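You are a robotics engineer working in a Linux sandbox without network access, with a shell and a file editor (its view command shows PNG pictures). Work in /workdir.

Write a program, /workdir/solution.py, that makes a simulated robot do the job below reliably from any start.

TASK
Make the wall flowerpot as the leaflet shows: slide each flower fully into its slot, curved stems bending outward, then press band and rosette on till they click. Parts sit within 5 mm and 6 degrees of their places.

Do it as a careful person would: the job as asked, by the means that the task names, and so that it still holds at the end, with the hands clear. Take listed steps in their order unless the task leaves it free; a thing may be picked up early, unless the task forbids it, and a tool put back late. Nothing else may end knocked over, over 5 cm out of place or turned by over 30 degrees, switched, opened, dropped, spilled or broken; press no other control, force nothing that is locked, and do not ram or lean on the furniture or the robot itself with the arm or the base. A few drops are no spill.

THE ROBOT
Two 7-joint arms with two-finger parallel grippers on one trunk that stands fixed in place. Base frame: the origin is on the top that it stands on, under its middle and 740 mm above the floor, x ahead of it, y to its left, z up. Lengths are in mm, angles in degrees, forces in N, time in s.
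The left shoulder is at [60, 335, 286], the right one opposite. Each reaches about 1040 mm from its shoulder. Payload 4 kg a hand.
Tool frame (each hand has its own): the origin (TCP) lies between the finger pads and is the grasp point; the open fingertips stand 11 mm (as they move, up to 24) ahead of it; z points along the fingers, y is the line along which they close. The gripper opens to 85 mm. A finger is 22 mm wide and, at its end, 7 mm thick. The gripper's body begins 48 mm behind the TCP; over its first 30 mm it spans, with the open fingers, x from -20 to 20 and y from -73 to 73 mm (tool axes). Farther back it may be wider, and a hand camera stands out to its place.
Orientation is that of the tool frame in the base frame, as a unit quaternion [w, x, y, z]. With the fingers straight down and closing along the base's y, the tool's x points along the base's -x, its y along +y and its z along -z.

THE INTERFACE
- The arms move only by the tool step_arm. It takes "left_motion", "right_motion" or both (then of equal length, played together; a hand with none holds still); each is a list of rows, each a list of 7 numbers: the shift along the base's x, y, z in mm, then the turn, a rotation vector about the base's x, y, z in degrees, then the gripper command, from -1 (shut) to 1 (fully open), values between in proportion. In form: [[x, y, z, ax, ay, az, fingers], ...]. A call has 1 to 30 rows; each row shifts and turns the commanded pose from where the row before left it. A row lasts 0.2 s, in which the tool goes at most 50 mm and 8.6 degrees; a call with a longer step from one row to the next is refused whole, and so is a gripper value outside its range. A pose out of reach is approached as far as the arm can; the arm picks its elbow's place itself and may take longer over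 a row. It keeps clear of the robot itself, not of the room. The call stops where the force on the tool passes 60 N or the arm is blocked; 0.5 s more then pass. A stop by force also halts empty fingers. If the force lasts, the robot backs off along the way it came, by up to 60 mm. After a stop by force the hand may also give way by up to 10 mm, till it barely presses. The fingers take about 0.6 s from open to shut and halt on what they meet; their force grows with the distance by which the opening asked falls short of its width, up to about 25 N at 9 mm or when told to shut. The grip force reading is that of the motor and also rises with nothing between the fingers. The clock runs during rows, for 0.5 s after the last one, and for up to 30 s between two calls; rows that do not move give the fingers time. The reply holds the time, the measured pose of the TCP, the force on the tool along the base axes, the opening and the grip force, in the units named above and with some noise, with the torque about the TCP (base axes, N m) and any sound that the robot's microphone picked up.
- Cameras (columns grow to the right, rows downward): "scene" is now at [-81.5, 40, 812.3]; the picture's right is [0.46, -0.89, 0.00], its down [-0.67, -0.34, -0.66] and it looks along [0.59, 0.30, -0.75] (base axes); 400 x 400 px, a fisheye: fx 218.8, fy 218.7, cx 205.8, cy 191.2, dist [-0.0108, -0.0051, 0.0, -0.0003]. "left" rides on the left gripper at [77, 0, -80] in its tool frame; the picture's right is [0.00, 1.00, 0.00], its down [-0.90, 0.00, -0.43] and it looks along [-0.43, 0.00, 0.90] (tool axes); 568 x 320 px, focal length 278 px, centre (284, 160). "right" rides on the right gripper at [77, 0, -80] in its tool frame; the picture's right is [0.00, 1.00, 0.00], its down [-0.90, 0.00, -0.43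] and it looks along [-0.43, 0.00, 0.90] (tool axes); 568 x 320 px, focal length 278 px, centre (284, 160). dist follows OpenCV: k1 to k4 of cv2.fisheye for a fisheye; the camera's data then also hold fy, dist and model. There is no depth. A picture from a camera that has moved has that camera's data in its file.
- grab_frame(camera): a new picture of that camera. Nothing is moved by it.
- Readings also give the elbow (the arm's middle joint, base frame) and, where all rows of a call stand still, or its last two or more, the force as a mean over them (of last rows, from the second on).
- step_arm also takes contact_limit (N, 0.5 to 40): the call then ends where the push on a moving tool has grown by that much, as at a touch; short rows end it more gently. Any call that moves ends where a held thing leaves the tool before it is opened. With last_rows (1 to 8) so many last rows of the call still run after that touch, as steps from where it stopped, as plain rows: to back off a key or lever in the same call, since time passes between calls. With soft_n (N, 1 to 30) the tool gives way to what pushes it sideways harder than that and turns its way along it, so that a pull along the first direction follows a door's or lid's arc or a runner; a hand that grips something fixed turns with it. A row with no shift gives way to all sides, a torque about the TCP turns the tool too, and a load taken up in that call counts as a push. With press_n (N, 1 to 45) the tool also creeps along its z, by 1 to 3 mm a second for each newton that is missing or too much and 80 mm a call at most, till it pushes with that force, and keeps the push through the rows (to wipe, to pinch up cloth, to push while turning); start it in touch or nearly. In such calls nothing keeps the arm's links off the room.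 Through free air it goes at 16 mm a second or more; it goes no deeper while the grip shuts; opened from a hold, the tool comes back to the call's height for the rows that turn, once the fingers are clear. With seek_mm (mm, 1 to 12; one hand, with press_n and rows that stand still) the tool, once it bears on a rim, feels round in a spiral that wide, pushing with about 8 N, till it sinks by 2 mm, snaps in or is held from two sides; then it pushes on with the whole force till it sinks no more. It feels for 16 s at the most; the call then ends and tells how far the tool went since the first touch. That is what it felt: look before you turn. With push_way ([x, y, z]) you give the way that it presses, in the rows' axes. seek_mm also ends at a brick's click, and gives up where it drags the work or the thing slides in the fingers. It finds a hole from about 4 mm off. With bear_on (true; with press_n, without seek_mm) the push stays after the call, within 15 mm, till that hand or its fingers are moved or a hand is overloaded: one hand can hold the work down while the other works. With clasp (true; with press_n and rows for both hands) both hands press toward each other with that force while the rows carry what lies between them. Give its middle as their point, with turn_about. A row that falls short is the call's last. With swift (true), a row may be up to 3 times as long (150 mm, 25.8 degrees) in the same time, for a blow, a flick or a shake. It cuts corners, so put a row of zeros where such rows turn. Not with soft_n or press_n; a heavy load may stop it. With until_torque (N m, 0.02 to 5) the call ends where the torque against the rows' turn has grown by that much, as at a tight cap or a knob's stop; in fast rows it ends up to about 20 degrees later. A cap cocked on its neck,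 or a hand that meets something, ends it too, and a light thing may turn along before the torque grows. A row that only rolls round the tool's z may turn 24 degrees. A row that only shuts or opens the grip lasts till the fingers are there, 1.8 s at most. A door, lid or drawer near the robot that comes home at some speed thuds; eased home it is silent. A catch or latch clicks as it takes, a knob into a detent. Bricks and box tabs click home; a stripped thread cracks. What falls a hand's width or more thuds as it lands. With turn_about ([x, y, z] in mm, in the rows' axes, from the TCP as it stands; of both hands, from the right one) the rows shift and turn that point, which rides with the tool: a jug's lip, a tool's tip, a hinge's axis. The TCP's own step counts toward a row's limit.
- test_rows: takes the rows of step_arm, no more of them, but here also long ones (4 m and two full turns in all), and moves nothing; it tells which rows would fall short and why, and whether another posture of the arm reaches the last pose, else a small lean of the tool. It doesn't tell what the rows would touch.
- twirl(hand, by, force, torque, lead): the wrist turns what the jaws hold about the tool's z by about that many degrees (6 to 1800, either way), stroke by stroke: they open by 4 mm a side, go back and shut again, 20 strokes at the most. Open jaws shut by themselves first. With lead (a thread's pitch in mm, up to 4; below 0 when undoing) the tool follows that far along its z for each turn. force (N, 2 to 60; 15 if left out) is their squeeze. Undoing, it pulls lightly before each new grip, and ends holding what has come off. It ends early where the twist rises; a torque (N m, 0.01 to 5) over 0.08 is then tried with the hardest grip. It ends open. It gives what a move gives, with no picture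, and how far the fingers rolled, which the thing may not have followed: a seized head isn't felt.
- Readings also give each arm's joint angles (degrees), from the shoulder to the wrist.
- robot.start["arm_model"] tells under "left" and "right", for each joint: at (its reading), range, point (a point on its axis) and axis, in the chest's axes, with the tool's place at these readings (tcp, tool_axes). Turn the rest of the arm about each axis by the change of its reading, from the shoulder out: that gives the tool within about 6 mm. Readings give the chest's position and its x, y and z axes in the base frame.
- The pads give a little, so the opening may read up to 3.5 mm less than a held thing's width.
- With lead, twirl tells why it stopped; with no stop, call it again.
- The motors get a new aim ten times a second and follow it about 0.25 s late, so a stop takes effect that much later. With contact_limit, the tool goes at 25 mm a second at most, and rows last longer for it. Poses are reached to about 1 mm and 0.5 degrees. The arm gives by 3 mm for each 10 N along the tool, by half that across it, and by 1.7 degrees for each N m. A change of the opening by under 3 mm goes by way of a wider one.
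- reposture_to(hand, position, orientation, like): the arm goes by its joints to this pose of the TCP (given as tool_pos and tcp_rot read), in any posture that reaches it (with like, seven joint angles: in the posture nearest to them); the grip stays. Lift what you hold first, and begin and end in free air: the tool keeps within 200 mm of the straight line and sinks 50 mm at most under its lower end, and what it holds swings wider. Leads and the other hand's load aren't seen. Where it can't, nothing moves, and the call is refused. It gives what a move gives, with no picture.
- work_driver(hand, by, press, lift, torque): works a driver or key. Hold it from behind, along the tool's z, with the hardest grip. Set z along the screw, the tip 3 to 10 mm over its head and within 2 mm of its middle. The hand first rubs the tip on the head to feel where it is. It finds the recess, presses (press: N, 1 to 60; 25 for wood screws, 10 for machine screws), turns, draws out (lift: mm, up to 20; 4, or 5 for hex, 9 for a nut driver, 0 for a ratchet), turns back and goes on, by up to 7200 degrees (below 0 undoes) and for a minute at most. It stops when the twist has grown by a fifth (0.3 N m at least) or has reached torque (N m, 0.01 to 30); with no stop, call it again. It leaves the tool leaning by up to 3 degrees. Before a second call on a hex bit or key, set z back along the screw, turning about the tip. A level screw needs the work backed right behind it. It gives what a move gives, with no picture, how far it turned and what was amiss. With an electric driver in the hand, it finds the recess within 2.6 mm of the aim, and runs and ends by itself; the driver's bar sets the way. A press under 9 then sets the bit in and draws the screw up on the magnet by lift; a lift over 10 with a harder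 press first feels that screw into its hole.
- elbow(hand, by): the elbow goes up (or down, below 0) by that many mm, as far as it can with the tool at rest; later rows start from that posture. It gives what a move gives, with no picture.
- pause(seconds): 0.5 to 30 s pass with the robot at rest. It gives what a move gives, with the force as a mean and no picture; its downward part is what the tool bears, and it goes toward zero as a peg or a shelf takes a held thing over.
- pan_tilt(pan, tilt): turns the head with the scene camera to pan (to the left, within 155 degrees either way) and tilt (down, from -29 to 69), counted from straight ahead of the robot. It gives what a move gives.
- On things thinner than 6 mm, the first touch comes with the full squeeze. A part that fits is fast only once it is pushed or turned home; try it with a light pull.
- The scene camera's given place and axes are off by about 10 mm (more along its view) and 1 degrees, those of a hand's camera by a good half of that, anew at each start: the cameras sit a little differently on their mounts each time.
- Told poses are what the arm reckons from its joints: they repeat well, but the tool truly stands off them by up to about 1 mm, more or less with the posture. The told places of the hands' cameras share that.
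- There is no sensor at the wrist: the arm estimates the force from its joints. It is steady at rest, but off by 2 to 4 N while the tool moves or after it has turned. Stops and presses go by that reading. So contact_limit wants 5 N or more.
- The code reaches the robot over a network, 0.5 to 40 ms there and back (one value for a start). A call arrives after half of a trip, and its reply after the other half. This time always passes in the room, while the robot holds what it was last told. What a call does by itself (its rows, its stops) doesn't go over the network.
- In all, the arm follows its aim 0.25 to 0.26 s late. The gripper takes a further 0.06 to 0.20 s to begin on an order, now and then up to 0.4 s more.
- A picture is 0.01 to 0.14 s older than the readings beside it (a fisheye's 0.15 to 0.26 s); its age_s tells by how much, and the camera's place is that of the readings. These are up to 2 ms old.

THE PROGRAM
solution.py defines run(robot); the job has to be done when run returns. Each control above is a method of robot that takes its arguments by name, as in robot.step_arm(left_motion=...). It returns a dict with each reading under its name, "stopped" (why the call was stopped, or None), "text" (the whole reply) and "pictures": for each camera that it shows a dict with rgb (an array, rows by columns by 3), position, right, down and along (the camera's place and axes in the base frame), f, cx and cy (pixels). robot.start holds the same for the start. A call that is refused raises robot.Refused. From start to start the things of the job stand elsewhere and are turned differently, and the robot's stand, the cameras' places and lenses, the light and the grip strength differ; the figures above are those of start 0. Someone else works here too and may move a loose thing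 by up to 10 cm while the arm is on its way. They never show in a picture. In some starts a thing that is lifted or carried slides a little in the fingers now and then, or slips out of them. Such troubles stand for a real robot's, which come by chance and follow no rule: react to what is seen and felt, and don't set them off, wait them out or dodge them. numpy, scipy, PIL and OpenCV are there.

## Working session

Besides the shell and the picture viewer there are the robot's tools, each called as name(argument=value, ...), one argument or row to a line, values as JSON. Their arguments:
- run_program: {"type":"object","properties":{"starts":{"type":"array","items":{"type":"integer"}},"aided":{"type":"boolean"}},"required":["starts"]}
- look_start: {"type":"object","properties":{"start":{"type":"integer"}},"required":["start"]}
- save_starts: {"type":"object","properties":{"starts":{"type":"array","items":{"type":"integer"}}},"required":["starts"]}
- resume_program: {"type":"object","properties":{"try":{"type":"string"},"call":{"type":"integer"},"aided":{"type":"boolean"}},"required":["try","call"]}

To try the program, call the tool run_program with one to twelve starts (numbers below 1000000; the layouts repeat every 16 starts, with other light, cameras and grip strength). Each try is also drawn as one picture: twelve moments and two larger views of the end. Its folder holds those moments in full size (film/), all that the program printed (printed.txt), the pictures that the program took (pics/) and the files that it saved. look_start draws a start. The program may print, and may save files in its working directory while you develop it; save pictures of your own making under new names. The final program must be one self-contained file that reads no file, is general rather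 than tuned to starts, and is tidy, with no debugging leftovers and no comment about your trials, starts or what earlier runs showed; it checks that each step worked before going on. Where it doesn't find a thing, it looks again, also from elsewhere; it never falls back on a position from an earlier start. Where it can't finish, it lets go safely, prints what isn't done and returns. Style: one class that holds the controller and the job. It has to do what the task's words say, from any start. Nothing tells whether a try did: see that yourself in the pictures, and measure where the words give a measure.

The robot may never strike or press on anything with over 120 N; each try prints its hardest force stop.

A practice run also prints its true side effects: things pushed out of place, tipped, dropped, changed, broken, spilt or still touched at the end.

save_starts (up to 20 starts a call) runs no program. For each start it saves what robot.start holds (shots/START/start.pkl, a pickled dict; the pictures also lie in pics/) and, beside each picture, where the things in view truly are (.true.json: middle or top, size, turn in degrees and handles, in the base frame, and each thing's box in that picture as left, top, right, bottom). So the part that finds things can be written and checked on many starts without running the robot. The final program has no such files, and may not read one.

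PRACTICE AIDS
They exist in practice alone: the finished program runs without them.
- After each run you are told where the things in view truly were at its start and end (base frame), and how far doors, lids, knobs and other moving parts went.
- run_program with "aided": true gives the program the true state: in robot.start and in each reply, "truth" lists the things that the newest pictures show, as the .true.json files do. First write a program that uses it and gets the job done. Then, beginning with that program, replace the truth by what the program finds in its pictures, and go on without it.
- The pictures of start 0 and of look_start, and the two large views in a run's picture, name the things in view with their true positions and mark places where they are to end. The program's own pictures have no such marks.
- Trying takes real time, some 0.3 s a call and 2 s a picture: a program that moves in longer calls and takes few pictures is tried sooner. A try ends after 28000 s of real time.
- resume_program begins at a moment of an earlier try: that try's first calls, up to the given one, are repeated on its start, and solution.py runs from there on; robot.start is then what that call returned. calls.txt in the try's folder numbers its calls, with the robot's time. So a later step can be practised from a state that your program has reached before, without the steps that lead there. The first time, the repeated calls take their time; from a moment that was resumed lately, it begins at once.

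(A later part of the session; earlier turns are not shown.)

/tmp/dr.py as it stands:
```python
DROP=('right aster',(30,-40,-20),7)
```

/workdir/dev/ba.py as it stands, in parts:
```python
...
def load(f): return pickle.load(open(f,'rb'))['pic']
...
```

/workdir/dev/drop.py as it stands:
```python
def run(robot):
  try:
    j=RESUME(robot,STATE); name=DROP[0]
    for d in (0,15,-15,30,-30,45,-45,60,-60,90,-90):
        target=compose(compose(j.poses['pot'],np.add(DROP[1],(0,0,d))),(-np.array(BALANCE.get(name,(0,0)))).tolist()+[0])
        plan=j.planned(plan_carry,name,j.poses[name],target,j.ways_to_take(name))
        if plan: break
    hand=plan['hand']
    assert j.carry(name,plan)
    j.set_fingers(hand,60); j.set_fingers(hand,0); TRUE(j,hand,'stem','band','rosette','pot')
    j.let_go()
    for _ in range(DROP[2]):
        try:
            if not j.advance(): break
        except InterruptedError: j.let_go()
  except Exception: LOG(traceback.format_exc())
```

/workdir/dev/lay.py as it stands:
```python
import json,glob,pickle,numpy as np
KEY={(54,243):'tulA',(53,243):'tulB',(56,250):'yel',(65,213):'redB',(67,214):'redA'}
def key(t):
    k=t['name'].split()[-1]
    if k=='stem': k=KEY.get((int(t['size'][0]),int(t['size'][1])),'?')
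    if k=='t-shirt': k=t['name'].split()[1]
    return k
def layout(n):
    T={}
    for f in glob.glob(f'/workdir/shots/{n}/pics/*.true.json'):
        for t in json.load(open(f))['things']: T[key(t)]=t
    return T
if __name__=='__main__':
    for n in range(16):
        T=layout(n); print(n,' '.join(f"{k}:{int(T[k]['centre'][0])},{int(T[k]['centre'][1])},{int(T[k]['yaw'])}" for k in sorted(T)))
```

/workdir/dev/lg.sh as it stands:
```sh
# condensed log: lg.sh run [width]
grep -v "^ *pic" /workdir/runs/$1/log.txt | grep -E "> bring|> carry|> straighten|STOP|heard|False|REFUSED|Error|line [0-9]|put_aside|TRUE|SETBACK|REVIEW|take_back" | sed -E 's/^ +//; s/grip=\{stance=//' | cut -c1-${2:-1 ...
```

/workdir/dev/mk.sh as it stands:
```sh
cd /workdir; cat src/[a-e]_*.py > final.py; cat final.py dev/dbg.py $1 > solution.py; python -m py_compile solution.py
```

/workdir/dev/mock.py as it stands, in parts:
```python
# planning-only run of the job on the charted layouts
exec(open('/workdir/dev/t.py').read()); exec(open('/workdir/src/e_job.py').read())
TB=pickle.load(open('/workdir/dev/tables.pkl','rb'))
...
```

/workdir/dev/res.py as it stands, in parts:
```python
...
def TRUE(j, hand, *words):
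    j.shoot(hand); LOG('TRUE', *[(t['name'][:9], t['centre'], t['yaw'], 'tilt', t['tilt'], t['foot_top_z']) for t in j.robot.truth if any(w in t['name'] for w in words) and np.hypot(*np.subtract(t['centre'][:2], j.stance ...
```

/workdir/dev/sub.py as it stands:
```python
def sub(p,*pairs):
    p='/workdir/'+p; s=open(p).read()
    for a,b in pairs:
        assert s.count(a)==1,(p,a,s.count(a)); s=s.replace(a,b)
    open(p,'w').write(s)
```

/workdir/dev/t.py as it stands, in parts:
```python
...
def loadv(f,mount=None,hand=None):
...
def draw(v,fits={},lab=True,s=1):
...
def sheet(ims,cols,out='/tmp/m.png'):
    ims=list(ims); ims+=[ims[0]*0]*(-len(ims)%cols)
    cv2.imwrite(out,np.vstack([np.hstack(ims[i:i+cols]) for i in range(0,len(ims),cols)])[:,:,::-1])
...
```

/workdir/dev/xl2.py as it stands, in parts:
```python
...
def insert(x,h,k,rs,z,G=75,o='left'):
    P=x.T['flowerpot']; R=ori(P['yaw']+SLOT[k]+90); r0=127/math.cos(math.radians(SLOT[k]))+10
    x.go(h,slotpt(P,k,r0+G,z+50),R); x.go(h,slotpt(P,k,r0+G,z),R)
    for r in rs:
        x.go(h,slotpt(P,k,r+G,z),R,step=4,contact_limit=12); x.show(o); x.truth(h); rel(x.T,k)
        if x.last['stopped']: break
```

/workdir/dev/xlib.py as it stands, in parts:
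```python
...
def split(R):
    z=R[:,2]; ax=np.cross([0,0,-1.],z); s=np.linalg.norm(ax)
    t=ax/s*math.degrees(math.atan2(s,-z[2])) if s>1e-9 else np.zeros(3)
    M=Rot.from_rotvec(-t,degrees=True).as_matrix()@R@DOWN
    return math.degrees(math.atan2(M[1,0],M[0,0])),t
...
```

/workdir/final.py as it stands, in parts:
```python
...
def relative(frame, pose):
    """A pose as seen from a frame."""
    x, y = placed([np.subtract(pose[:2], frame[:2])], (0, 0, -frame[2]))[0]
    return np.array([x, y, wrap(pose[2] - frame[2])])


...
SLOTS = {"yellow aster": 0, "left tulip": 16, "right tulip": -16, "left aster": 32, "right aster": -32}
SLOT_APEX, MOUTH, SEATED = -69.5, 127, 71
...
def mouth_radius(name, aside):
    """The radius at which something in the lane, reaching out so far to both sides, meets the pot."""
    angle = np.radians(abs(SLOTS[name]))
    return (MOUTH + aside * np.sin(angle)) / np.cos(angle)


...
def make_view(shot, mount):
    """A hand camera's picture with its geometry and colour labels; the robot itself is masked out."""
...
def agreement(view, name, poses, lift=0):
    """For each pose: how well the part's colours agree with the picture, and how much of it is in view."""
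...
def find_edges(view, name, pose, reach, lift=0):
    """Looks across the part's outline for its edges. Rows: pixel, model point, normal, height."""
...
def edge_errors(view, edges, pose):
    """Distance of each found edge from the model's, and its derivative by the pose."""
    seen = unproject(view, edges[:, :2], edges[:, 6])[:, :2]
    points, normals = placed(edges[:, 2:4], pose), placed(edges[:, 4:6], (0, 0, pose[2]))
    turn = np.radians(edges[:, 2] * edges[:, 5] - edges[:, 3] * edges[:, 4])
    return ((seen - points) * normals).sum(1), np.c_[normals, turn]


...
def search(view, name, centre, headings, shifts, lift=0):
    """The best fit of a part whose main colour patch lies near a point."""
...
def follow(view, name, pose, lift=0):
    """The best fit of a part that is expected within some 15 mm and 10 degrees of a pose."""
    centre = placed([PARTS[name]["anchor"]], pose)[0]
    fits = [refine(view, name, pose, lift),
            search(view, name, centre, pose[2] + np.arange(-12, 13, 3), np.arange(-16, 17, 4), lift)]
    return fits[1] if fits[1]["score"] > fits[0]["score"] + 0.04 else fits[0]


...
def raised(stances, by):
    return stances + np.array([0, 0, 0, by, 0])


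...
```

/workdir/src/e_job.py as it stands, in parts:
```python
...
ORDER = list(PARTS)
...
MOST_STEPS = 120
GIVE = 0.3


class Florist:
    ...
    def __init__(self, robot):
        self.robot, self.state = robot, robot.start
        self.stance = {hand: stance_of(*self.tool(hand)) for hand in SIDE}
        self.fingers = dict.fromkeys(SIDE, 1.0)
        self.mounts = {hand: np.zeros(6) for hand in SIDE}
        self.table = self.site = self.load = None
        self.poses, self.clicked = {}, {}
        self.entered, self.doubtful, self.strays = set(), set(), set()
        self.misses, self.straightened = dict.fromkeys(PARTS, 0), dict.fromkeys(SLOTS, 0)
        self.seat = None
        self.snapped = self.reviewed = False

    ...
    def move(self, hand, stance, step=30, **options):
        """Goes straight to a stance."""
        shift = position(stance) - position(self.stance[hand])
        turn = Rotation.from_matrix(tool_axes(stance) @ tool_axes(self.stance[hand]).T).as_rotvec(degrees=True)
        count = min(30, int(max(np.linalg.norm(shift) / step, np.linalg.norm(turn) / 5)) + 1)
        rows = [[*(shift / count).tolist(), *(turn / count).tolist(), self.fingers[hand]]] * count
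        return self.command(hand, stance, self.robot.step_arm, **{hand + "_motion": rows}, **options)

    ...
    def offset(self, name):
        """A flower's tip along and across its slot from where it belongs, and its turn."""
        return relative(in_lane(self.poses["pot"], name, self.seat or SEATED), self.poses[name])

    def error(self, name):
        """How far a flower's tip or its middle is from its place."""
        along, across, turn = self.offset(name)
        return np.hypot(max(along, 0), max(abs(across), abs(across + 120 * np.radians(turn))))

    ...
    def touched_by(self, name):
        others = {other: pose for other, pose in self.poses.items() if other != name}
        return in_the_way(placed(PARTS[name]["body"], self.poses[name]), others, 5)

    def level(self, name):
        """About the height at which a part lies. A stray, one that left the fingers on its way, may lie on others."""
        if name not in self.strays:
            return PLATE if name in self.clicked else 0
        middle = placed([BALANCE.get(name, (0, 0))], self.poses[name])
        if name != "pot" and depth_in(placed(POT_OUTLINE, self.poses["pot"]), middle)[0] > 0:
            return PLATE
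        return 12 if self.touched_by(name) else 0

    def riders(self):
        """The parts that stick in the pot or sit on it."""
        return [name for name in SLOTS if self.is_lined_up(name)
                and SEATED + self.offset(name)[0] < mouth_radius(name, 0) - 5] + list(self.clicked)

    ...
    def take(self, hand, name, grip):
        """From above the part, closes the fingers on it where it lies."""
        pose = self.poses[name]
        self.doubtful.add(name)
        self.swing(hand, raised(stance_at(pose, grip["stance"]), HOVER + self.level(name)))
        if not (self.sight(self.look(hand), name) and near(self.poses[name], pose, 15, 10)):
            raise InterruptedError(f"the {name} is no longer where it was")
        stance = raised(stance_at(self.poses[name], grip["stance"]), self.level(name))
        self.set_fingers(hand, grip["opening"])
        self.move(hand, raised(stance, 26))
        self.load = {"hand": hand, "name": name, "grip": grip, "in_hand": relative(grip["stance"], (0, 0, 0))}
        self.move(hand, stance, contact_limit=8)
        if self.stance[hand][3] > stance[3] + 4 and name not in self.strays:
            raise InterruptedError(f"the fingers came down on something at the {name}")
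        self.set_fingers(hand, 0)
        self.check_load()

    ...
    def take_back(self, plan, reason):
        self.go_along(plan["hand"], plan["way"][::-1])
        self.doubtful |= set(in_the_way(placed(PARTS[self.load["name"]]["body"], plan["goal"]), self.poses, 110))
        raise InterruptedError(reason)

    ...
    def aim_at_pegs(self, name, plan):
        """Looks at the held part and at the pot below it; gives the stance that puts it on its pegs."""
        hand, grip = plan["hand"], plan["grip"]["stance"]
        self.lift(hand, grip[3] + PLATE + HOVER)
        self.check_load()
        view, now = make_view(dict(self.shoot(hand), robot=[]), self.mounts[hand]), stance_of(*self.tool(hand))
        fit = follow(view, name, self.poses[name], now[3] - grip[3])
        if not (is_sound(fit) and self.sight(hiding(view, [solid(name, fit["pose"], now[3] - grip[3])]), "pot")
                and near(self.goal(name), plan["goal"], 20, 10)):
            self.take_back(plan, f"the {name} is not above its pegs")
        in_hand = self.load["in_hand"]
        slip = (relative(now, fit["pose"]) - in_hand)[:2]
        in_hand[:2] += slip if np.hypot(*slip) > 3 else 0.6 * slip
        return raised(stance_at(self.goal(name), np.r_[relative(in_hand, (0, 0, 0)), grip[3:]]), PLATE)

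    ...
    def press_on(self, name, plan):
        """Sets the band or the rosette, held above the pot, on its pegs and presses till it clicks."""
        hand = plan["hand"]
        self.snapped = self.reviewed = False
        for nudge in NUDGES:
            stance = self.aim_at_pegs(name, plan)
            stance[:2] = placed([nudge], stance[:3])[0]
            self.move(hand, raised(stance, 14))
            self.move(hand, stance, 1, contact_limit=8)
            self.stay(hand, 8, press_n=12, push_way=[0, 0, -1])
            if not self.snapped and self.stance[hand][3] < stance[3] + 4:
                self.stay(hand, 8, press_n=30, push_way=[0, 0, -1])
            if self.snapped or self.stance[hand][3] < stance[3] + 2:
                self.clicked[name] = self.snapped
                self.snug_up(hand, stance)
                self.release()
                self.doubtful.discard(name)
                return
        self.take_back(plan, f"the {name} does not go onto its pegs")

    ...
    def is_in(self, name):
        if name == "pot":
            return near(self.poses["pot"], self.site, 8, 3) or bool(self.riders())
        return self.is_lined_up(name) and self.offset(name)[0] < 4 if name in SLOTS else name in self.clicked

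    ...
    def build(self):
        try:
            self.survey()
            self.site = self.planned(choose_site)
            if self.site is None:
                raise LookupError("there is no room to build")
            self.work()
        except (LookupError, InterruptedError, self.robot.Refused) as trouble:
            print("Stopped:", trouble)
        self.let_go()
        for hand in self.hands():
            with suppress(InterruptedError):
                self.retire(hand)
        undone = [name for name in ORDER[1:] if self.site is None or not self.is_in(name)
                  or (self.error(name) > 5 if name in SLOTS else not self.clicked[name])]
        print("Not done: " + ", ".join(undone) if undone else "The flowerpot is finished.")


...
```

```bash
cd /workdir && cat > /tmp/v.py <<'E'
exec(open('/workdir/dev/t.py').read())
ims=[]
for k in (93,94,95):
    f=f'/workdir/runs/037_start113/p{k:03d}.pkl'; v=loadv(f)
    print(k,v['d']['shot']['tool'][0],[(t['name'],t['centre'],t['yaw'],t.get('tilt')) for t in v['d']['truth'] if 'ros' in t['name'] or 'pot' in t['name']])
    ims.append(draw(v,lab=False))
sheet(ims,2)
E
python /tmp/v.py
```

```text
93 [412.8 513.9  85.1] [('slotted flowerpot', [303.0, 525.0, 19.0], 14.0, 0), ('foam rosette', [411.0, 514.0, 8.0], -143.0, 0)]
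94 [308.9 506.8 114.7] [('slotted flowerpot', [303.0, 525.0, 19.0], 14.0, 0), ('foam rosette', [309.0, 505.0, 108.0], -58.0, 1)]
95 [284.6 606.2 247.9] [('slotted flowerpot', [303.0, 525.0, 19.0], 14.0, 0), ('foam rosette', [307.0, 518.0, 43.0], -57.0, 19)]
```

View /tmp/m.png

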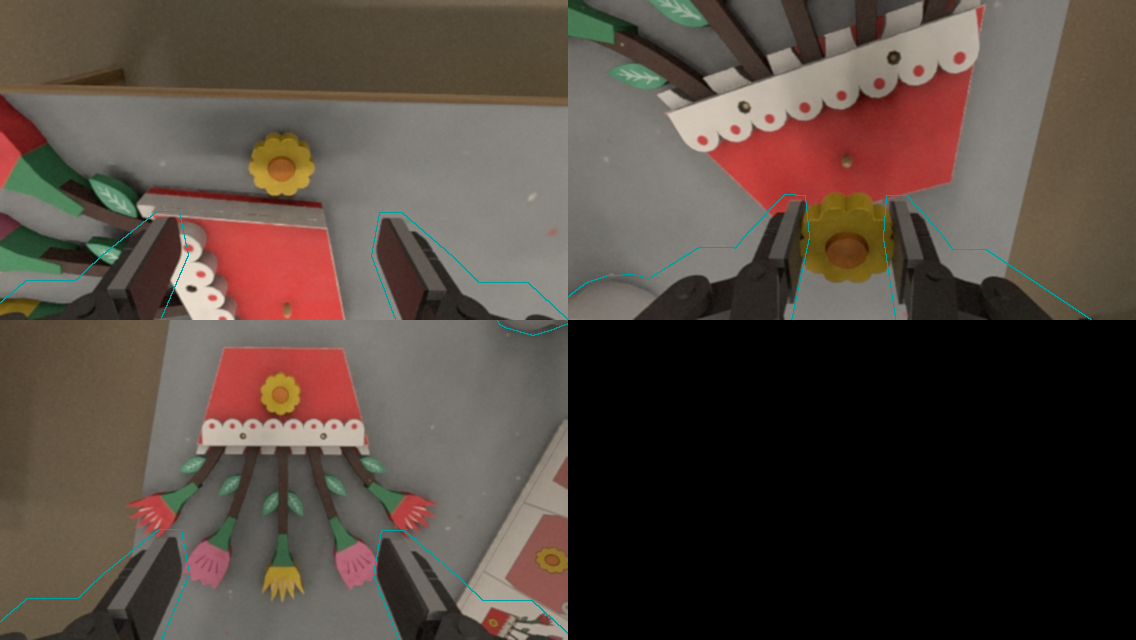

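```bash
cd /workdir && cat > dev/inhand.py <<'E'
exec(open('/workdir/dev/t.py').read())
import re
rows=[]
for log in sorted(glob.glob('/workdir/runs/0[23][0-9]_*/log.txt')+glob.glob('/workdir/runs/0[4-9][0-9]_*/log.txt')):
    L=open(log).read().split('\n')
    for i,l in enumerate(L):
        if '> aim_at_pegs' in l:
            g=[float(x) for x in re.search(r'stance=\[([^\]]*)\]',l).group(1).split()]
            name=l.split()[2]
            blk=L[i:i+7]
            p=[b for b in blk if 'pic p' in b]; f=[b for b in blk if 'fit '+name in b]
            if not p or not f: continue
            d=pickle.load(open(os.path.dirname(log)+'/'+p[0].split()[1]+'.pkl','rb'))
            mv=np.array([float(x) for x in re.search(r'moved \[([^\]]*)\]',f[0]).group(1).split()])
            sc=float(re.search(r'score=([\d.]+)',f[0]).group(1))
            t=[t for t in (d['truth'] or []) if name in t['name']]
            dz=t[0]['centre'][2]-(d['shot']['tool'][0][2]-g[3])-(6 if name=='band' else 8) if t else np.nan
            rows.append((np.hypot(*mv[:2]),log.split('/')[3],name,g[4],mv,sc,dz,t[0].get('tilt') if t else None))
rows.sort(key=lambda r:-r[0])
print(len(rows))
for r in rows[:14]: print('%.1f'%r[0],*r[1:6],'dz %.1f'%r[6],r[7])
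print([ (r[1],round(r[6],1)) for r in rows[14:] if abs(r[6])>1.5])
print(np.percentile([r[0] for r in rows],[50,75,90]))
E
python dev/inhand.py; grep -c "heard" runs/037*/log.txt | tr '\n' ' '; grep -h -o "'heard': '[^']*'" runs/0*/log.txt | sort | uniq -c
```

```text
122
9.5 028_start26 rosette -20.0 [ 6.6 -6.8 -0.9] 0.55 dz 0.2 0
9.2 037_start113 rosette 0.0 [-8.9  2.2  1.4] 0.87 dz 10.5 1
9.1 028_start26 rosette -20.0 [  6.4  -6.4 -11.2] 0.58 dz 0.3 0
8.5 028_start26 rosette -20.0 [ 5.6 -6.4 -9.8] 0.59 dz 0.0 0
8.2 028_start26 rosette -20.0 [ 6.6 -4.9  0. ] 0.63 dz -0.4 0
8.0 028_start26 rosette -20.0 [ 6.3 -4.9  3. ] 0.59 dz -0.2 0
5.4 028_start26 rosette -20.0 [ 2.6 -4.7  1.8] 0.35 dz -1.0 1
3.2 036_start109 band 0.0 [0.2 3.2 0.1] 0.78 dz 0.3 0
3.1 036_start100 band 0.0 [-0.7 -3.  -0.4] 0.74 dz 0.0 0
2.9 032_start21 band 20.0 [1.2 2.6 0.4] 0.64 dz 0.3 0
2.8 027_start15 band 0.0 [-0.2 -2.8  0.1] 0.86 dz 0.5 0
2.7 027_start15 rosette 0.0 [-0.5 -2.7 -0. ] 0.98 dz 0.7 0
2.7 036_start104 rosette 20.0 [ 0.3  2.7 -0.4] 1.0 dz 0.1 0
2.7 024_start1 band -20.0 [-2.3  1.4  0.2] 0.76 dz -0.3 1
[('025_start5', np.float64(-3.6)), ('036_start100', np.float64(2.0)), ('037_start111', np.float64(-6.0))]
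[1.59 2.12 2.71]
runs/037_start105/log.txt:2 runs/037_start106/log.txt:2 runs/037_start107/log.txt:2 runs/037_start108/log.txt:2 runs/037_start110/log.txt:2 runs/037_start111/log.txt:2 runs/037_start112/log.txt:2 runs/037_start113/log.txt:1 runs/037_start114/log.txt:2 runs/037_start115/log.txt:2 runs/037_start116/log.txt:2 runs/037_start125/log.txt:2     105 'heard': 'snap'
      3 'heard': 'thud'
      2 'heard': 'thud, thud'
      1 'heard': 'thud, thud, thud'
```

```bash
cd /workdir && awk '/> bring band/{p=1} p' runs/037_start111/log.txt | grep -A12 "> aim_at" | cut -c1-170; cat > dev/inhand2.py <<'E'
exec(open('/workdir/dev/t.py').read())
import re
from multiprocessing import Pool
jobs=[]
for log in sorted(glob.glob('/workdir/runs/02[4-9]_*/log.txt')+glob.glob('/workdir/runs/0[3-9][0-9]_*/log.txt')):
    L=open(log).read().split('\n')
    for i,l in enumerate(L):
        if '> aim_at_pegs' in l:
            g=[float(x) for x in re.search(r'stance=\[([^\]]*)\]',l).group(1).split()]
            p=[b for b in L[i:i+7] if 'pic p' in b]
            if p: jobs.append((os.path.dirname(log)+'/'+p[0].split()[1]+'.pkl',l.split()[2],g))
def job(a):
    f,name,g=a; d=pickle.load(open(f,'rb')); view=make_view(dict(d['shot'],robot=[]),d['mount'])
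    lift=d['shot']['tool'][0][2]-g[3]
    t=[t for t in (d['truth'] or []) if name in t['name']]
    dz=t[0]['centre'][2]-lift-(6 if name=='band' else 8) if t else np.nan
    fit=follow(view,name,d['poses'][name],lift); rise=0
    for reach in (6,3,1.5,1.5):
        edges=find_edges(view,name,fit['pose'],reach,lift+rise)
        if len(edges)<12: break
        x=least_squares(lambda x: edge_errors(view,edges+x[3]*np.eye(7)[6],x[:3])[0],np.r_[fit['pose'],0],loss='cauchy',f_scale=.3*reach).x
        fit['pose']=x[:3]; rise+=x[3]
    return f.split('/')[3],name,g[4],round(dz,1),round(rise,1),relative(d['poses'][name],fit['pose']).round(1),agreement(view,name,fit['pose'],lift+rise)[0].round(2)
with Pool(8) as P: R=P.map(job,jobs)
for n in ('band','rosette'):
    e=np.array([r[4]-r[3] for r in R if r[1]==n]); print(n,len(e),np.nanmean(e),np.nanstd(e),np.nanmin(e),np.nanmax(e))
for r in R:
    if abs(r[3])>1.5 or abs(r[4])>3 or np.hypot(*r[5][:2])>3: print(*r)
E
python dev/inhand2.py
```

```text
      > aim_at_pegs band {hand=left grip={stance=[-3.0 8.0 90.0 28.7 20.0]} goal=[203.9 529.4 44.9]}
        . 411 step l 766.10 [196.6, 532.4, 117.7] F [-1.0, -1.6, -2.0] op 25.90
        pic p078 left
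        fit band {pose=[203.9 529.5 45.1] score=0.66 seen=0.86 spread=0.19} moved [0.0 0.1 0.2] lift 88.99
        fit pot {pose=[178.6 503.8 44.8] score=0.71 seen=0.34 spread=0.34} moved [-0.0 -0.3 -0.1] lift 0.00
      < aim_at_pegs [196.7 532.3 134.8 57.7 20.0]
      . 413 step l 767.10 [197.5, 531.9, 71.5] F [-0.6, -1.3, -1.6] op 25.90
      . 414 step l 770.20 [196.9, 532.3, 62.8] F [-0.9, 1.2, 2.1] op 25.90 contact_limit=8 STOP the force on the tool changed by as much as w {'heard': 'snap'}
      . 415 step l 772.30 [196.9, 532.4, 62.7] F [-0.2, 0.6, 11.3] op 25.90 press_n=12
      > snug_up left [196.7 532.3 134.8 57.7 20.0]
        . 416 step l 773.20 [196.9, 532.7, 62.8] F [-0.6, 1.5, 0.8] op 25.90
        . 417 step l 774.30 [197.8, 533.3, 63.0] F [0.0, -0.1, 0.1] op 25.90 contact_limit=12
      . 418 step l 775.40 [197.8, 533.3, 63.0] F [0.2, -0.1, -0.2] op 43.90
--
      > aim_at_pegs rosette {hand=left grip={stance=[4.5 6.1 54.0 27.6 20.0]} goal=[166.5 491.9 45.0]}
        . 437 step l 822.00 [165.3, 499.0, 116.6] F [-2.7, -0.4, 0.4] op 39.10
        pic p083 left
        fit rosette {pose=[165.6 491.7 43.5] score=1.00 seen=0.99 spread=0.16} moved [-0.8 0.5 -1.5] lift 89.01
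        fit pot {pose=[179.2 504.8 44.8] score=0.74 seen=0.37 spread=0.30} moved [0.1 0.1 -0.3] lift 0.00
      < aim_at_pegs [165.8 499.5 98.8 56.6 20.0]
      . 439 step l 822.90 [165.9, 498.9, 70.4] F [-1.5, -0.8, 0.5] op 39.10
      . 440 step l 826.40 [166.3, 499.8, 57.7] F [-1.0, -1.3, 0.7] op 39.10 contact_limit=8
      . 441 step l 828.50 [166.2, 500.1, 56.1] F [-0.8, -1.0, 12.8] op 39.10 press_n=12 {'heard': 'snap'}
      > snug_up left [165.8 499.5 98.8 56.6 20.0]
        . 442 step l 829.40 [165.7, 499.6, 56.1] F [0.0, -0.3, 0.8] op 39.10
        . 443 step l 830.10 [165.8, 499.7, 56.2] F [-0.3, 0.0, 0.6] op 39.10 contact_limit=12
      . 444 step l 831.20 [166.3, 499.8, 56.5] F [0.2, 0.5, 0.2] op 56.40
band 52 0.26153846153846155 0.7182119480813891 -1.3 2.1999999999999997
rosette 70 -1.4657142857142855 1.2530973869673856 -3.7 1.8
024_start2 rosette -20.0 0.4 -1.6 [-1.7  2.6  0.3] 0.78
025_start5 band 0.0 -3.6 -3.7 [-2.  -1.  -0.2] 0.76
025_start6 rosette -20.0 0.8 -1.1 [-3.   2.   0.2] 0.75
025_start6 rosette -20.0 0.2 -1.3 [-4.3  1.  -0.3] 0.73
026_start10 rosette -20.0 -0.2 -3.6 [-4.4  0.3  0.4] 0.75
026_start9 rosette -20.0 1.1 -1.8 [-2.8  1.2 -0.3] 0.75
027_start12 rosette -20.0 0.5 -2.9 [-3.7  5.  -1.1] 0.76
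027_start12 rosette -20.0 0.4 -2.7 [-2.5  5.6 -0.2] 0.76
028_start18 rosette -20.0 0.7 -3.0 [-4.7  1.9 -0.5] 0.77
028_start18 rosette -20.0 0.0 -2.5 [-4.2 -0.9 -1.4] 0.73
028_start22 rosette -20.0 0.1 -1.9 [-5.  -0.4 -0.4] 0.76
028_start22 rosette -20.0 0.2 -2.2 [-4.5 -1.  -0.2] 0.76
028_start22 rosette -20.0 0.0 -2.2 [-4.3 -1.9 -0.5] 0.77
028_start22 rosette -20.0 0.4 -1.9 [-4.8 -0.1 -0.1] 0.79
028_start22 rosette -20.0 0.3 -2.4 [-4.5 -1.2 -0.1] 0.79
028_start22 rosette -20.0 0.1 -2.2 [-4.4 -2.2 -0.1] 0.79
028_start26 rosette -20.0 0.0 -2.4 [-2.   2.5  0.6] 0.8
028_start26 rosette -20.0 -0.4 -2.5 [-0.8  3.2  0.2] 0.8
028_start26 rosette -20.0 -0.2 -2.3 [-1.2  3.   0.1] 0.8
029_start22 rosette -20.0 0.0 -2.5 [-5.1 -0.4 -0.1] 0.77
029_start22 rosette -20.0 -0.4 -2.6 [-4.9 -0.4 -0.3] 0.77
030_start17 band -20.0 0.2 2.3 [ 0.7 -3.9 -0.5] 0.74
030_start25 rosette -20.0 0.5 -2.2 [-5.1  3.   0.3] 0.74
030_start28 rosette -20.0 0.0 -1.8 [-1.7  2.9 -0.4] 0.77
030_start38 rosette -20.0 -0.2 -2.7 [-3.8 -1.5 -0.3] 0.76
036_start100 band 0.0 0.0 0.8 [-0.7 -3.6 -0.4] 0.74
036_start100 rosette 0.0 2.0 0.7 [-0.4 -1.2 -0.7] 0.98
036_start102 rosette -20.0 0.1 -2.4 [-3.4 -2.5 -0.1] 0.79
036_start109 band 0.0 0.3 0.2 [0.2 3.1 0.1] 0.78
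037_start105 rosette -20.0 -0.1 -2.3 [-3.4  0.5  0.2] 0.76
037_start108 rosette -20.0 0.5 -1.4 [-2.1  2.8 -1.1] 0.78
037_start111 band 20.0 -6.0 -5.5 [-0.3  1.7  0.1] 0.74
037_start113 rosette 0.0 10.5 7.8 [-3.2  0.3 -0.3] 0.9
037_start114 rosette -20.0 0.9 -2.2 [-3.1  1.6 -1.3] 0.74
037_start116 rosette 0.0 0.3 -1.8 [3.1 1.9 0.9] 0.94
```

```bash
cd /workdir && for r in 106 110 115; do echo == $r; grep -B9 "SETBACK" runs/037_start$r/log.txt | grep -v pic | cut -c1-190; done; echo; grep -B5 -A6 "SETBACK" runs/037_start125/log.txt | cut -c1-190
```

```text
== 106
        fit pot {pose=[313.2 205.0 103.6] score=0.89 seen=0.96 spread=0.20} moved [0.5 -0.7 -0.0] lift 0.00
        . 51 step r 159.60 [317.5, 187.1, 115.1] F [-1.6, -0.5, -2.3] op 29.90
        . 52 step r 160.50 [317.5, 187.3, 80.8] F [-2.0, -1.1, -1.6] op 29.90
        . 53 step r 162.00 [317.3, 187.7, 54.7] F [-0.7, 0.6, 1.8] op 29.90 contact_limit=8
        . 54 step r 163.20 [317.5, 187.8, 54.6] F [-0.8, 0.3, 1.8] op 6.10
      . 55 step r 164.90 [317.7, 187.5, 120.0] F [0.0, 1.3, -2.3] op 6.10
      . 56 repo r 167.60 [306.3, 190.1, 119.7] F [-0.1, -0.3, -2.1] op 6.10
      . 57 repo r 170.30 [295.5, 193.2, 119.3] F [-0.6, 1.1, -1.1] op 0.00
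  SETBACK InterruptedError('the pot is not between the fingers')
== 110
      > take left pot {stance=[-13.0 -0.0 180.0 56.4 -12.0]}
        . 34 repo l 115.40 [221.4, 454.8, 116.3] F [6.8, -1.7, -0.6] op 85.10
        fit pot {pose=[236.0 455.3 3.4] score=0.91 seen=1.00 spread=0.18} moved [1.4 -0.1 0.2] lift 0.00
        . 36 step l 116.60 [221.5, 454.8, 116.0] F [5.9, -2.1, -0.9] op 30.80
        . 37 step l 117.50 [222.5, 454.3, 82.4] F [5.0, -1.5, -0.5] op 30.80
        . 38 step l 119.10 [222.4, 454.4, 56.1] F [0.0, 0.3, 1.2] op 30.80 contact_limit=8
        . 39 step l 120.20 [222.4, 454.4, 56.2] F [-0.6, -0.1, 1.2] op 6.10
      . 40 step l 122.40 [222.9, 454.6, 121.4] F [-0.8, 0.0, -1.3] op 0.00 STOP the held thing left the tool; the commanded p
  SETBACK InterruptedError('the pot is not between the fingers')
== 115
        fit pot {pose=[284.0 533.4 -109.3] score=1.00 seen=1.00 spread=0.24} moved [-0.3 -0.2 0.1] lift 0.00
      > take left pot {stance=[-18.0 0.0 0.0 54.7 0.0]}
        . 72 repo l 200.40 [289.7, 551.0, 114.9] F [-0.3, -0.2, 0.3] op 84.80
        fit pot {pose=[284.1 532.9 -109.4] score=0.86 seen=0.95 spread=0.19} moved [0.5 0.3 -0.1] lift 0.00
        . 74 step l 201.60 [289.6, 550.9, 114.8] F [-0.4, -0.1, 0.3] op 30.40
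        . 75 step l 202.50 [289.7, 549.7, 80.7] F [0.3, 0.2, -0.6] op 30.40
        . 76 step l 204.10 [289.9, 549.5, 54.4] F [0.4, -0.5, 1.6] op 30.40 contact_limit=8
        . 77 step l 205.20 [289.9, 549.5, 54.3] F [0.4, -0.5, 1.5] op 0.00
  SETBACK InterruptedError('the pot is not between the fingers')

        . 129 step l 281.90 [273.0, 267.9, 55.0] F [0.6, 0.4, 1.2] op 24.40
        . 130 step l 283.50 [273.3, 268.6, 28.7] F [0.1, -1.3, -0.2] op 24.40 contact_limit=8
        . 131 step l 284.60 [273.4, 268.5, 28.8] F [0.6, -1.3, -0.2] op 13.60
      . 132 step l 286.40 [273.0, 268.7, 94.6] F [-0.3, -0.3, -1.6] op 13.60
      . 133 repo l 288.70 [259.9, 355.2, 91.2] F [0.2, -0.1, -0.7] op 0.00 STOP the held thing left the tool; the commanded p {'stopped (left hand)': 'the held thing left the tool; the comma
  SETBACK InterruptedError('the left hand did not get to its place')
> let_go
  . 134 step l 289.70 [259.8, 355.2, 91.1] F [-0.1, -0.3, -0.8] op 24.00
  . 135 step l 291.00 [259.9, 355.2, 91.1] F [-0.1, -0.1, -0.9] op 85.20
  . 136 step r 292.60 [290.3, -689.8, 300.1] F [-0.1, -1.3, 0.5] op 84.80
> advance
  @call 136
```

```bash
cd /workdir && cat dev/mkdrop.sh dev/mkres.sh dev/e14.py dev/sub.py; ls dev
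```

```text
echo "DROP=$2" > /tmp/dr.py; sh /workdir/dev/mkres.sh $1 "/tmp/dr.py dev/drop.py"
# usage: mkres.sh statefile script
cd /workdir; python - "$1" > /tmp/st.py <<'P'
import sys,zlib,base64
print("import zlib,base64\nSTATE=zlib.decompress(base64.b64decode(%r))"%base64.b64encode(zlib.compress(open(sys.argv[1],'rb').read())))
P
sh dev/mk.sh "dev/res.py /tmp/st.py $2"
def run(robot):
  try:
    j=RESUME(robot,STATE); j.work()
  except Exception: LOG(traceback.format_exc())
def sub(p,*pairs):
    p='/workdir/'+p; s=open(p).read()
    for a,b in pairs:
        assert s.count(a)==1,(p,a,s.count(a)); s=s.replace(a,b)
    open(p,'w').write(s)
aim.py
ba.py
ctl0.py
dbg.py
drop.py
e1.py
e10.py
e11.py
e12.py
e13.py
e14.py
e15.py
e16.py
e2.py
e20.py
e3.py
e4.py
e5.py
e6.py
e7.py
e8.py
e9.py
err.py
inhand.py
inhand2.py
lay.py
lg.sh
mk.sh
mk_tables.py
mkdrop.sh
mkres.sh
mock.py
mockall.sh
mont.py
pr.sh
res.py
slides.py
sub.py
sum.sh
t.py
tables.pkl
v2.npy
vis.py
xl2.py
xlib.py
```

```bash
cd /workdir && cat dev/drop.py dev/res.py; python - <<'E'
import sys; sys.path.insert(0,'dev')
from sub import sub
sub('src/e_job.py',
('''        self.poses, self.clicked = {}, {}
        self.entered, self.doubtful, self.strays = set(), set(), set()
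''','''        self.poses = {}
        self.entered, self.clicked, self.doubtful, self.strays = set(), set(), set(), set()
'''),
('''and SEATED + self.offset(name)[0] < mouth_radius(name, 0) - 5] + list(self.clicked)''','''and SEATED + self.offset(name)[0] < mouth_radius(name, 0) - 5] + sorted(self.clicked)'''),
('''        in_hand[:2] += slip if np.hypot(*slip) > 3 else 0.6 * slip
''','''        if np.hypot(*slip) > 4.5 + self.misses[name]:
            self.take_back(plan, f"the {name} has slid in the fingers")
        in_hand[:2] += 0.6 * slip
'''),
('''            if self.snapped or self.stance[hand][3] < stance[3] + 2:
                self.clicked[name] = self.snapped
''','''            if self.snapped:
                self.clicked.add(name)
'''),
('''        undone = [name for name in ORDER[1:] if self.site is None or not self.is_in(name)
                  or (self.error(name) > 5 if name in SLOTS else not self.clicked[name])]
''','''        undone = [name for name in ORDER[1:]
                  if self.site is None or not self.is_in(name) or (name in SLOTS and self.error(name) > 5)]
'''))
E
grep -n "@call\|> bring" runs/037_start113/log.txt | tail -12 | tr '\n' ' '; ls runs/037_start113/*.pkl | grep state | tr '\n' ' ' | sed 's#runs/037_start113/##g'
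```

```text
def run(robot):
  try:
    j=RESUME(robot,STATE); name=DROP[0]
    for d in (0,15,-15,30,-30,45,-45,60,-60,90,-90):
        target=compose(compose(j.poses['pot'],np.add(DROP[1],(0,0,d))),(-np.array(BALANCE.get(name,(0,0)))).tolist()+[0])
        plan=j.planned(plan_carry,name,j.poses[name],target,j.ways_to_take(name))
        if plan: break
    hand=plan['hand']
    assert j.carry(name,plan)
    j.set_fingers(hand,60); j.set_fingers(hand,0); TRUE(j,hand,'stem','band','rosette','pot')
    j.let_go()
    for _ in range(DROP[2]):
        try:
            if not j.advance(): break
        except InterruptedError: j.let_go()
  except Exception: LOG(traceback.format_exc())

def RESUME(robot, path):
    r = _R(robot); j = Florist(r); j.__dict__.update(pickle.loads(path)); j.table['poses'] = j.poses; return j
def TRUE(j, hand, *words):
    j.shoot(hand); LOG('TRUE', *[(t['name'][:9], t['centre'], t['yaw'], 'tilt', t['tilt'], t['foot_top_z']) for t in j.robot.truth if any(w in t['name'] for w in words) and np.hypot(*np.subtract(t['centre'][:2], j.stance[hand][:2])) < 200])
649:  @call 395 669:  @call 399 734:  @call 446 755:  @call 451 773:  @call 463 793:  @call 467 794:  > bring band 831:  @call 490 854:  @call 495 855:  > bring rosette 891:  @call 517 916:  @call 522 state123.pkl state142.pkl state183.pkl state200.pkl state241.pkl state260.pkl state30.pkl state301.pkl state319.pkl state339.pkl state355.pkl state395.pkl state399.pkl state446.pkl state451.pkl state463.pkl state467.pkl state47.pkl state490.pkl state495.pkl state517.pkl state522.pkl state65.pkl state83.pkl 
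```

```bash
cd /workdir && sed -i "s/j.table\['poses'\] = j.poses; return j/j.table['poses'] = j.poses; j.clicked = set(j.clicked); return j/" dev/res.py && sh dev/mkres.sh runs/037_start113/state495.pkl dev/e14.py && tail -3 runs/037_start113/calls.txt && sed -n '494,498p' runs/037_start113/calls.txt | cut -c1-150
```

```text
522 999.8 s grab_frame
523 1001.3 s step_arm
524 1005.1 s reposture_to
494 944.2 s reposture_to
495 944.2 s grab_frame
496 949.5 s reposture_to
497 949.5 s grab_frame
498 951.7 s reposture_to
```

resume_program(
  try="037_start113",
  call=495,
  aided=true,
)

```text
start 113: the program ran to its end; ended at 1066 s after 66 calls; force stops 0; side effects: none; picture: runs/038_start113/film.png
truly, at the start (base frame, mm): slotted flowerpot middle [204.0, 542.0, 19.0], turned -11.0 degrees; aster stem middle [223.0, 710.0, 11.0], turned 115.0 degrees; tulip stem middle [303.0, 250.0, 11.0], turned 86.0 degrees; aster stem middle [306.0, 999.0, 11.0], turned 85.0 degrees; tulip stem middle [253.0, 888.0, 11.0], turned 88.0 degrees; aster stem middle [250.0, 381.0, 11.0], turned 72.0 degrees; scalloped rim band middle [184.0, 115.0, 6.0], turned -52.0 degrees; foam rosette middle [411.0, 514.0, 8.0], turned -143.0 degrees; folded white t-shirt middle [301.0, -125.0, 30.0], turned 91.0 degrees; folded blue t-shirt middle [306.0, -119.0, 10.0], turned 89.0 degrees
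truly, at the end (base frame, mm): slotted flowerpot middle [303.0, 525.0, 19.0], turned 14.0 degrees; aster stem middle [172.0, 561.0, 11.0], turned 47.0 degrees; tulip stem middle [206.0, 616.0, 11.0], turned 30.0 degrees; aster stem middle [272.0, 648.0, 11.0], turned 14.0 degrees; tulip stem middle [346.0, 650.0, 11.0], turned -2.0 degrees; aster stem middle [402.0, 619.0, 11.0], turned -18.0 degrees; scalloped rim band middle [295.0, 557.0, 35.0], turned 14.0 degrees; foam rosette middle [307.0, 508.0, 37.0], turned -58.0 degrees; leaflet middle [-97.0, 680.0, 133.0], turned 82.0 degrees
```

```bash
cd /workdir && sh dev/lg.sh 038_start113; grep -E "fit rosette" runs/038_start113/log.txt | cut -c1-140; for r in 106 110 115 108; do echo == $r; grep -n "@call\|> bring" runs/037_start$r/log.txt | sed -E 's/^[0-9]+: *//' | tr '\n' ' '; echo; done
```

```text
> bring rosette
> carry rosette {hand=left [0.0 0.0 162.0 25.2 0.0]} goal=[309.1 507.1 103.8]}
> take_back {hand=left [0.0 0.0 162.0 25.2 0.0]} goal=[309.1 507.1 103.8]} the rosette has slid in the fingers
SETBACK InterruptedError('the rosette has slid in the fingers')
REVIEW pot [304.9 525.1 103.7] ya [0.1 0.8 0.3]1.3 lt [0.9 0.2 0.3]1.2 rt [0.8 0.8 0.2]1.4 la [0.5 0.3 1.0]2.4 ra [0.4 -0.1 0.4]0.8 band [-0.3 0.5 0.3]
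> bring rosette
> carry rosette {hand=left [0.0 0.0 162.0 25.2 0.0]} goal=[309.2 507.6 103.7]}
. 56 step l 1039.50 [308.2, 509.1, 53.9] F [-1.9, -2.3, 11.7] op 38.70 press_n=12 {'heard': 'snap'}
REVIEW pot [303.8 525.4 104.0] ya [0.2 -0.0 -0.2]0.4 lt [1.0 -0.2 -0.1]1.1 rt [1.0 0.2 -0.4]1.2 la [0.6 -0.5 0.8]1.2 ra [0.7 -0.8 -0.2]1.4 rosette [0.3 -0.2 -1.1] band [-
        fit rosette {pose=[412.4 513.7 18.6] score=1.00 seen=1.00 spread=0.31} moved [0.2 -0.5 -0.3] lift 0.00
        fit rosette {pose=[412.9 513.8 19.2] score=1.00 seen=1.00 spread=0.20} moved [0.4 -0.1 0.5] lift 0.00
        fit rosette {pose=[309.7 499.1 102.4] score=0.86 seen=0.96 spread=0.26} moved [-7.9 1.3 -1.4] lift 89.43
      fit rosette {pose=[415.1 513.4 18.5] score=1.00 seen=1.00 spread=0.30} moved [-6.9 1.5 0.5] lift 0.00
      fit rosette {pose=[415.0 513.4 18.5] score=1.00 seen=1.00 spread=0.30} moved [-0.0 -0.0 -0.1] lift 0.00
        fit rosette {pose=[415.4 513.3 18.4] score=1.00 seen=1.00 spread=0.31} moved [0.3 -0.2 -0.1] lift 0.00
        fit rosette {pose=[415.8 513.3 18.9] score=1.00 seen=1.00 spread=0.19} moved [0.4 -0.1 0.5] lift 0.00
        fit rosette {pose=[310.0 506.6 103.2] score=0.95 seen=0.96 spread=0.16} moved [-1.2 -0.6 -0.5] lift 89.23
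    fit rosette {pose=[308.0 508.0 103.0] score=1.00 seen=1.00 spread=0.33} moved [-1.9 -0.2 -1.1] lift 29.00
    fit rosette {pose=[308.5 508.4 102.8] score=1.00 seen=1.00 spread=0.44} moved [1.3 0.0 0.0] lift 29.00
== 106
@call 30 > bring pot @call 46 > bring pot @call 59 @call 61 > bring pot @call 81 > bring yellow aster @call 103 > bring yellow aster @call 143 > bring left tulip @call 162 > bring left tulip @call 203 > bring right tulip @call 224 > bring right tulip @call 265 > bring left aster @call 284 > bring left aster @call 325 > bring right aster @call 346 > bring right aster @call 387 @call 391 @call 443 @call 447 @call 512 @call 516 > bring band @call 540 @call 545 > bring rosette @call 565 @call 569 
== 110
@call 30 > bring pot @call 42 @call 44 > bring pot @call 60 > bring pot @call 77 > bring yellow aster @call 94 > bring yellow aster @call 112 > bring yellow aster @call 152 > bring left tulip @call 173 > bring left tulip @call 214 > bring right tulip @call 230 > bring right tulip @call 247 > bring right tulip @call 288 > bring left aster @call 307 > bring left aster @call 348 > bring right aster @call 368 > bring right aster @call 409 @call 413 @call 424 @call 429 @call 440 @call 445 > bring band @call 471 @call 476 @call 488 @call 492 @call 504 @call 508 > bring rosette @call 530 @call 534 @call 546 @call 550 
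== 115
@call 30 > bring pot @call 49 > bring pot @call 68 > bring pot @call 80 @call 82 > bring pot @call 100 > bring yellow aster @call 117 > bring yellow aster @call 140 > bring yellow aster @call 181 > bring left tulip @call 202 > bring left tulip @call 243 > bring right tulip @call 263 > bring right tulip @call 284 > bring right tulip @call 324 > bring left aster @call 347 > bring left aster @call 388 > bring right aster @call 404 > bring right aster @call 445 @call 449 @call 502 @call 506 > bring band @call 529 @call 534 > bring rosette @call 557 @call 562 
== 108
@call 30 > bring pot @call 49 > bring yellow aster @call 67 > bring yellow aster @call 85 > bring yellow aster @call 108 > bring yellow aster @call 149 > bring left tulip @call 168 > bring left tulip @call 209 > bring right tulip @call 229 > bring right tulip @call 245 > bring right tulip @call 258 @call 261 > bring right tulip @call 278 > bring right tulip @call 301 > bring right tulip @call 341 > bring left aster @call 364 > bring left aster @call 405 > bring right aster @call 421 > bring right aster @call 462 @call 466 @call 494 @call 498 @call 511 @call 515 @call 528 @call 532 > bring band @call 555 @call 560 > bring rosette @call 586 @call 591 @call 614 @call 618 
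```

```bash
cd /workdir && sh dev/mkdrop.sh runs/037_start106/state30.pkl "('pot',(110,0,0),6)"
```

```text
(no output)
```

resume_program(
  try="037_start106",
  call=30,
  aided=true,
)

```text
start 106: the program ran to its end; ended at 177 s after 54 calls; force stops 0; side effects: none; picture: runs/039_start106/film.png
truly, at the start (base frame, mm): slotted flowerpot middle [314.0, 205.0, 19.0], turned 14.0 degrees; aster stem middle [256.0, 350.0, 11.0], turned 90.0 degrees; tulip stem middle [267.0, -159.0, 11.0], turned 97.0 degrees; aster stem middle [258.0, 555.0, 11.0], turned 92.0 degrees; tulip stem middle [273.0, 451.0, 11.0], turned 97.0 degrees; aster stem middle [278.0, -22.0, 11.0], turned 101.0 degrees; scalloped rim band middle [248.0, -309.0, 6.0], turned 150.0 degrees; foam rosette middle [104.0, 209.0, 8.0], turned -71.0 degrees
truly, at the end (base frame, mm): slotted flowerpot middle [297.0, 309.0, 26.0], turned 16.0 degrees; aster stem middle [248.0, 357.0, 8.0], turned 87.0 degrees; tulip stem middle [267.0, -159.0, 11.0], turned 97.0 degrees; aster stem middle [258.0, 555.0, 11.0], turned 92.0 degrees; tulip stem middle [273.0, 451.0, 11.0], turned 97.0 degrees; aster stem middle [278.0, -22.0, 11.0], turned 101.0 degrees; scalloped rim band middle [248.0, -309.0, 6.0], turned 150.0 degrees; foam rosette middle [104.0, 209.0, 8.0], turned -71.0 degrees; leaflet middle [-108.0, 311.0, 133.0], turned 87.0 degrees
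```

```bash
cd /workdir && cat > dev/dl.sh <<'E'
# drop-test log
r=$(ls -d /workdir/runs/0*_* | tail -1); echo $r
grep -v "^ *pic" $r/log.txt | grep -E "> (bring|carry|lift_off|take |straighten|review)|STOP|heard|False|REFUSED|Error|line [0-9]|put_aside|TRUE|SETBACK|take_back|fit ${1:-zzz}" | sed -E 's/^ +//; s/grip=\{stance=//; s/the force on the tool changed by as much as w//' | cut -c1-${2:-150} | head -${3:-50}
E
sh dev/dl.sh pot 400
```

```text
/workdir/runs/039_start106
> carry pot {hand=right [-18.0 0.0 0.0 54.7 0.0]} goal=[286.9 311.4 103.5]}
fit pot {pose=[312.7 204.3 103.6] score=0.99 seen=1.00 spread=0.25} moved [-0.2 -0.0 0.1] lift 0.00
> take right pot {stance=[-18.0 0.0 0.0 54.7 0.0]}
fit pot {pose=[313.2 205.2 103.7] score=0.91 seen=0.95 spread=0.22} moved [0.8 -0.7 0.1] lift 0.00
TRUE ('slotted f', [285.0, 306.0, 29.0], 15.0, 'tilt', 8, [-2.0, 60.0]) ('aster ste', [251.0, 354.0, 8.0], 88.0, 'tilt', 7, [-13.0, 29.0]) ('tulip ste', [273.0, 451.0, 11.0], 97.0, 'tilt', 0, [0.0, 22.0])
fit pot {pose=[283.4 306.7 103.3] score=0.96 seen=1.00 spread=0.31} moved [6.3 2.0 -4.7] lift 12.00
fit pot {pose=[283.4 306.7 103.3] score=0.96 seen=1.00 spread=0.31} moved [0.0 0.0 -0.0] lift 12.00
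> lift_off pot
> put_aside pot
> carry pot {hand=right [-18.0 0.0 0.0 54.7 0.0]} goal=[320.0 260.0 103.3]}
fit pot {pose=[283.5 306.9 103.2] score=0.95 seen=1.00 spread=0.31} moved [0.2 -0.2 1.2] lift 12.00
fit pot {pose=[283.5 306.9 103.2] score=0.95 seen=1.00 spread=0.31} moved [0.0 -0.0 0.0] lift 12.00
> take right pot {stance=[-18.0 0.0 0.0 54.7 0.0]}
fit pot {pose=[281.8 307.0 102.7] score=0.92 seen=0.95 spread=0.25} moved [0.4 1.6 -0.6] lift 12.00
SETBACK InterruptedError('the pot is not between the fingers')
fit pot {pose=[295.1 311.6 104.6] score=0.96 seen=1.00 spread=0.31} moved [6.7 5.4 -3.4] lift 12.00
fit pot {pose=[295.1 311.6 104.6] score=0.96 seen=1.00 spread=0.31} moved [-0.0 0.0 -0.0] lift 12.00
> lift_off pot
> put_aside pot
> carry pot {hand=right [-18.0 0.0 45.0 54.7 0.0]} goal=[340.0 260.0 104.6]}
fit pot {pose=[296.6 311.7 106.8] score=0.90 seen=1.00 spread=0.32} moved [-0.2 -1.3 -1.2] lift 12.00
fit pot {pose=[296.6 311.7 106.8] score=0.90 seen=1.00 spread=0.32} moved [-0.0 0.1 -0.0] lift 12.00
> take right pot {stance=[-18.0 0.0 45.0 54.7 0.0]}
fit pot {pose=[297.5 310.4 105.9] score=0.96 seen=1.00 spread=0.23} moved [-1.5 -0.5 -0.8] lift 12.00
SETBACK InterruptedError('the pot is not between the fingers')
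fit pot {pose=[295.4 310.4 105.8] score=0.89 seen=1.00 spread=0.36} moved [0.8 2.2 -2.2] lift 12.00
fit pot {pose=[295.3 310.4 105.6] score=0.90 seen=1.00 spread=0.35} moved [0.0 0.1 -0.2] lift 12.00
> lift_off pot
> put_aside pot
> carry pot {hand=right [-18.0 0.0 45.0 54.7 0.0]} goal=[340.0 260.0 105.6]}
fit pot {pose=[296.3 310.6 107.0] score=0.89 seen=1.00 spread=0.41} moved [-0.0 -0.8 -1.0] lift 12.00
fit pot {pose=[295.1 310.5 105.5] score=0.88 seen=1.00 spread=0.34} moved [0.2 1.1 -1.5] lift 12.00
> take right pot {stance=[-18.0 0.0 45.0 54.7 0.0]}
fit pot {pose=[296.3 308.3 105.4] score=0.96 seen=1.00 spread=0.22} moved [-2.4 -0.6 -0.0] lift 12.00
SETBACK InterruptedError('the pot is not between the fingers')
```

```bash
cd /workdir && python - <<'E'
import sys; sys.path.insert(0,'dev')
from sub import sub
sub('src/e_job.py',
('''        return 12 if self.touched_by(name) else 0''','''        return PROPPED if self.touched_by(name) else 0'''),
('''GIVE = 0.3
''','''PROPPED = 12
GIVE = 0.3
'''),
('''        """From above the part, closes the fingers on it where it lies."""''',
 '''        """From above the part, closes the fingers on it where it lies; for a stray, at one of two depths in turn."""'''),
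('''        self.move(hand, stance, contact_limit=8)
        if self.stance[hand][3] > stance[3] + 4 and name not in self.strays:''',
'''        self.move(hand, raised(stance, -min(self.level(name), PROPPED) * (self.misses[name] % 2)), contact_limit=8)
        if self.stance[hand][3] > stance[3] + 4 and name not in self.strays:'''))
E
sh dev/mkdrop.sh runs/037_start106/state30.pkl "('pot',(110,0,0),7)"
```

```text
(no output)
```

resume_program(
  try="037_start106",
  call=30,
  aided=true,
)

```text
start 106: the program ran to its end; ended at 350 s after 134 calls; force stops 0; side effects: none; picture: runs/040_start106/film.png
truly, at the start (base frame, mm): slotted flowerpot middle [314.0, 205.0, 19.0], turned 14.0 degrees; aster stem middle [256.0, 350.0, 11.0], turned 90.0 degrees; tulip stem middle [267.0, -159.0, 11.0], turned 97.0 degrees; aster stem middle [258.0, 555.0, 11.0], turned 92.0 degrees; tulip stem middle [273.0, 451.0, 11.0], turned 97.0 degrees; aster stem middle [278.0, -22.0, 11.0], turned 101.0 degrees; scalloped rim band middle [248.0, -309.0, 6.0], turned 150.0 degrees; foam rosette middle [104.0, 209.0, 8.0], turned -71.0 degrees
truly, at the end (base frame, mm): slotted flowerpot middle [190.0, 221.0, 19.0], turned -90.0 degrees; aster stem middle [248.0, 351.0, 11.0], turned 86.0 degrees; tulip stem middle [267.0, -159.0, 11.0], turned 97.0 degrees; aster stem middle [317.0, 221.0, 11.0], turned -91.0 degrees; tulip stem middle [273.0, 451.0, 11.0], turned 97.0 degrees; aster stem middle [278.0, -22.0, 11.0], turned 101.0 degrees; scalloped rim band middle [248.0, -309.0, 6.0], turned 150.0 degrees; foam rosette middle [61.0, 200.0, 8.0], turned -71.0 degrees; folded white t-shirt middle [301.0, -525.0, 30.0], turned 91.0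 degrees; folded blue t-shirt middle [306.0, -519.0, 10.0], turned 89.0 degrees
```

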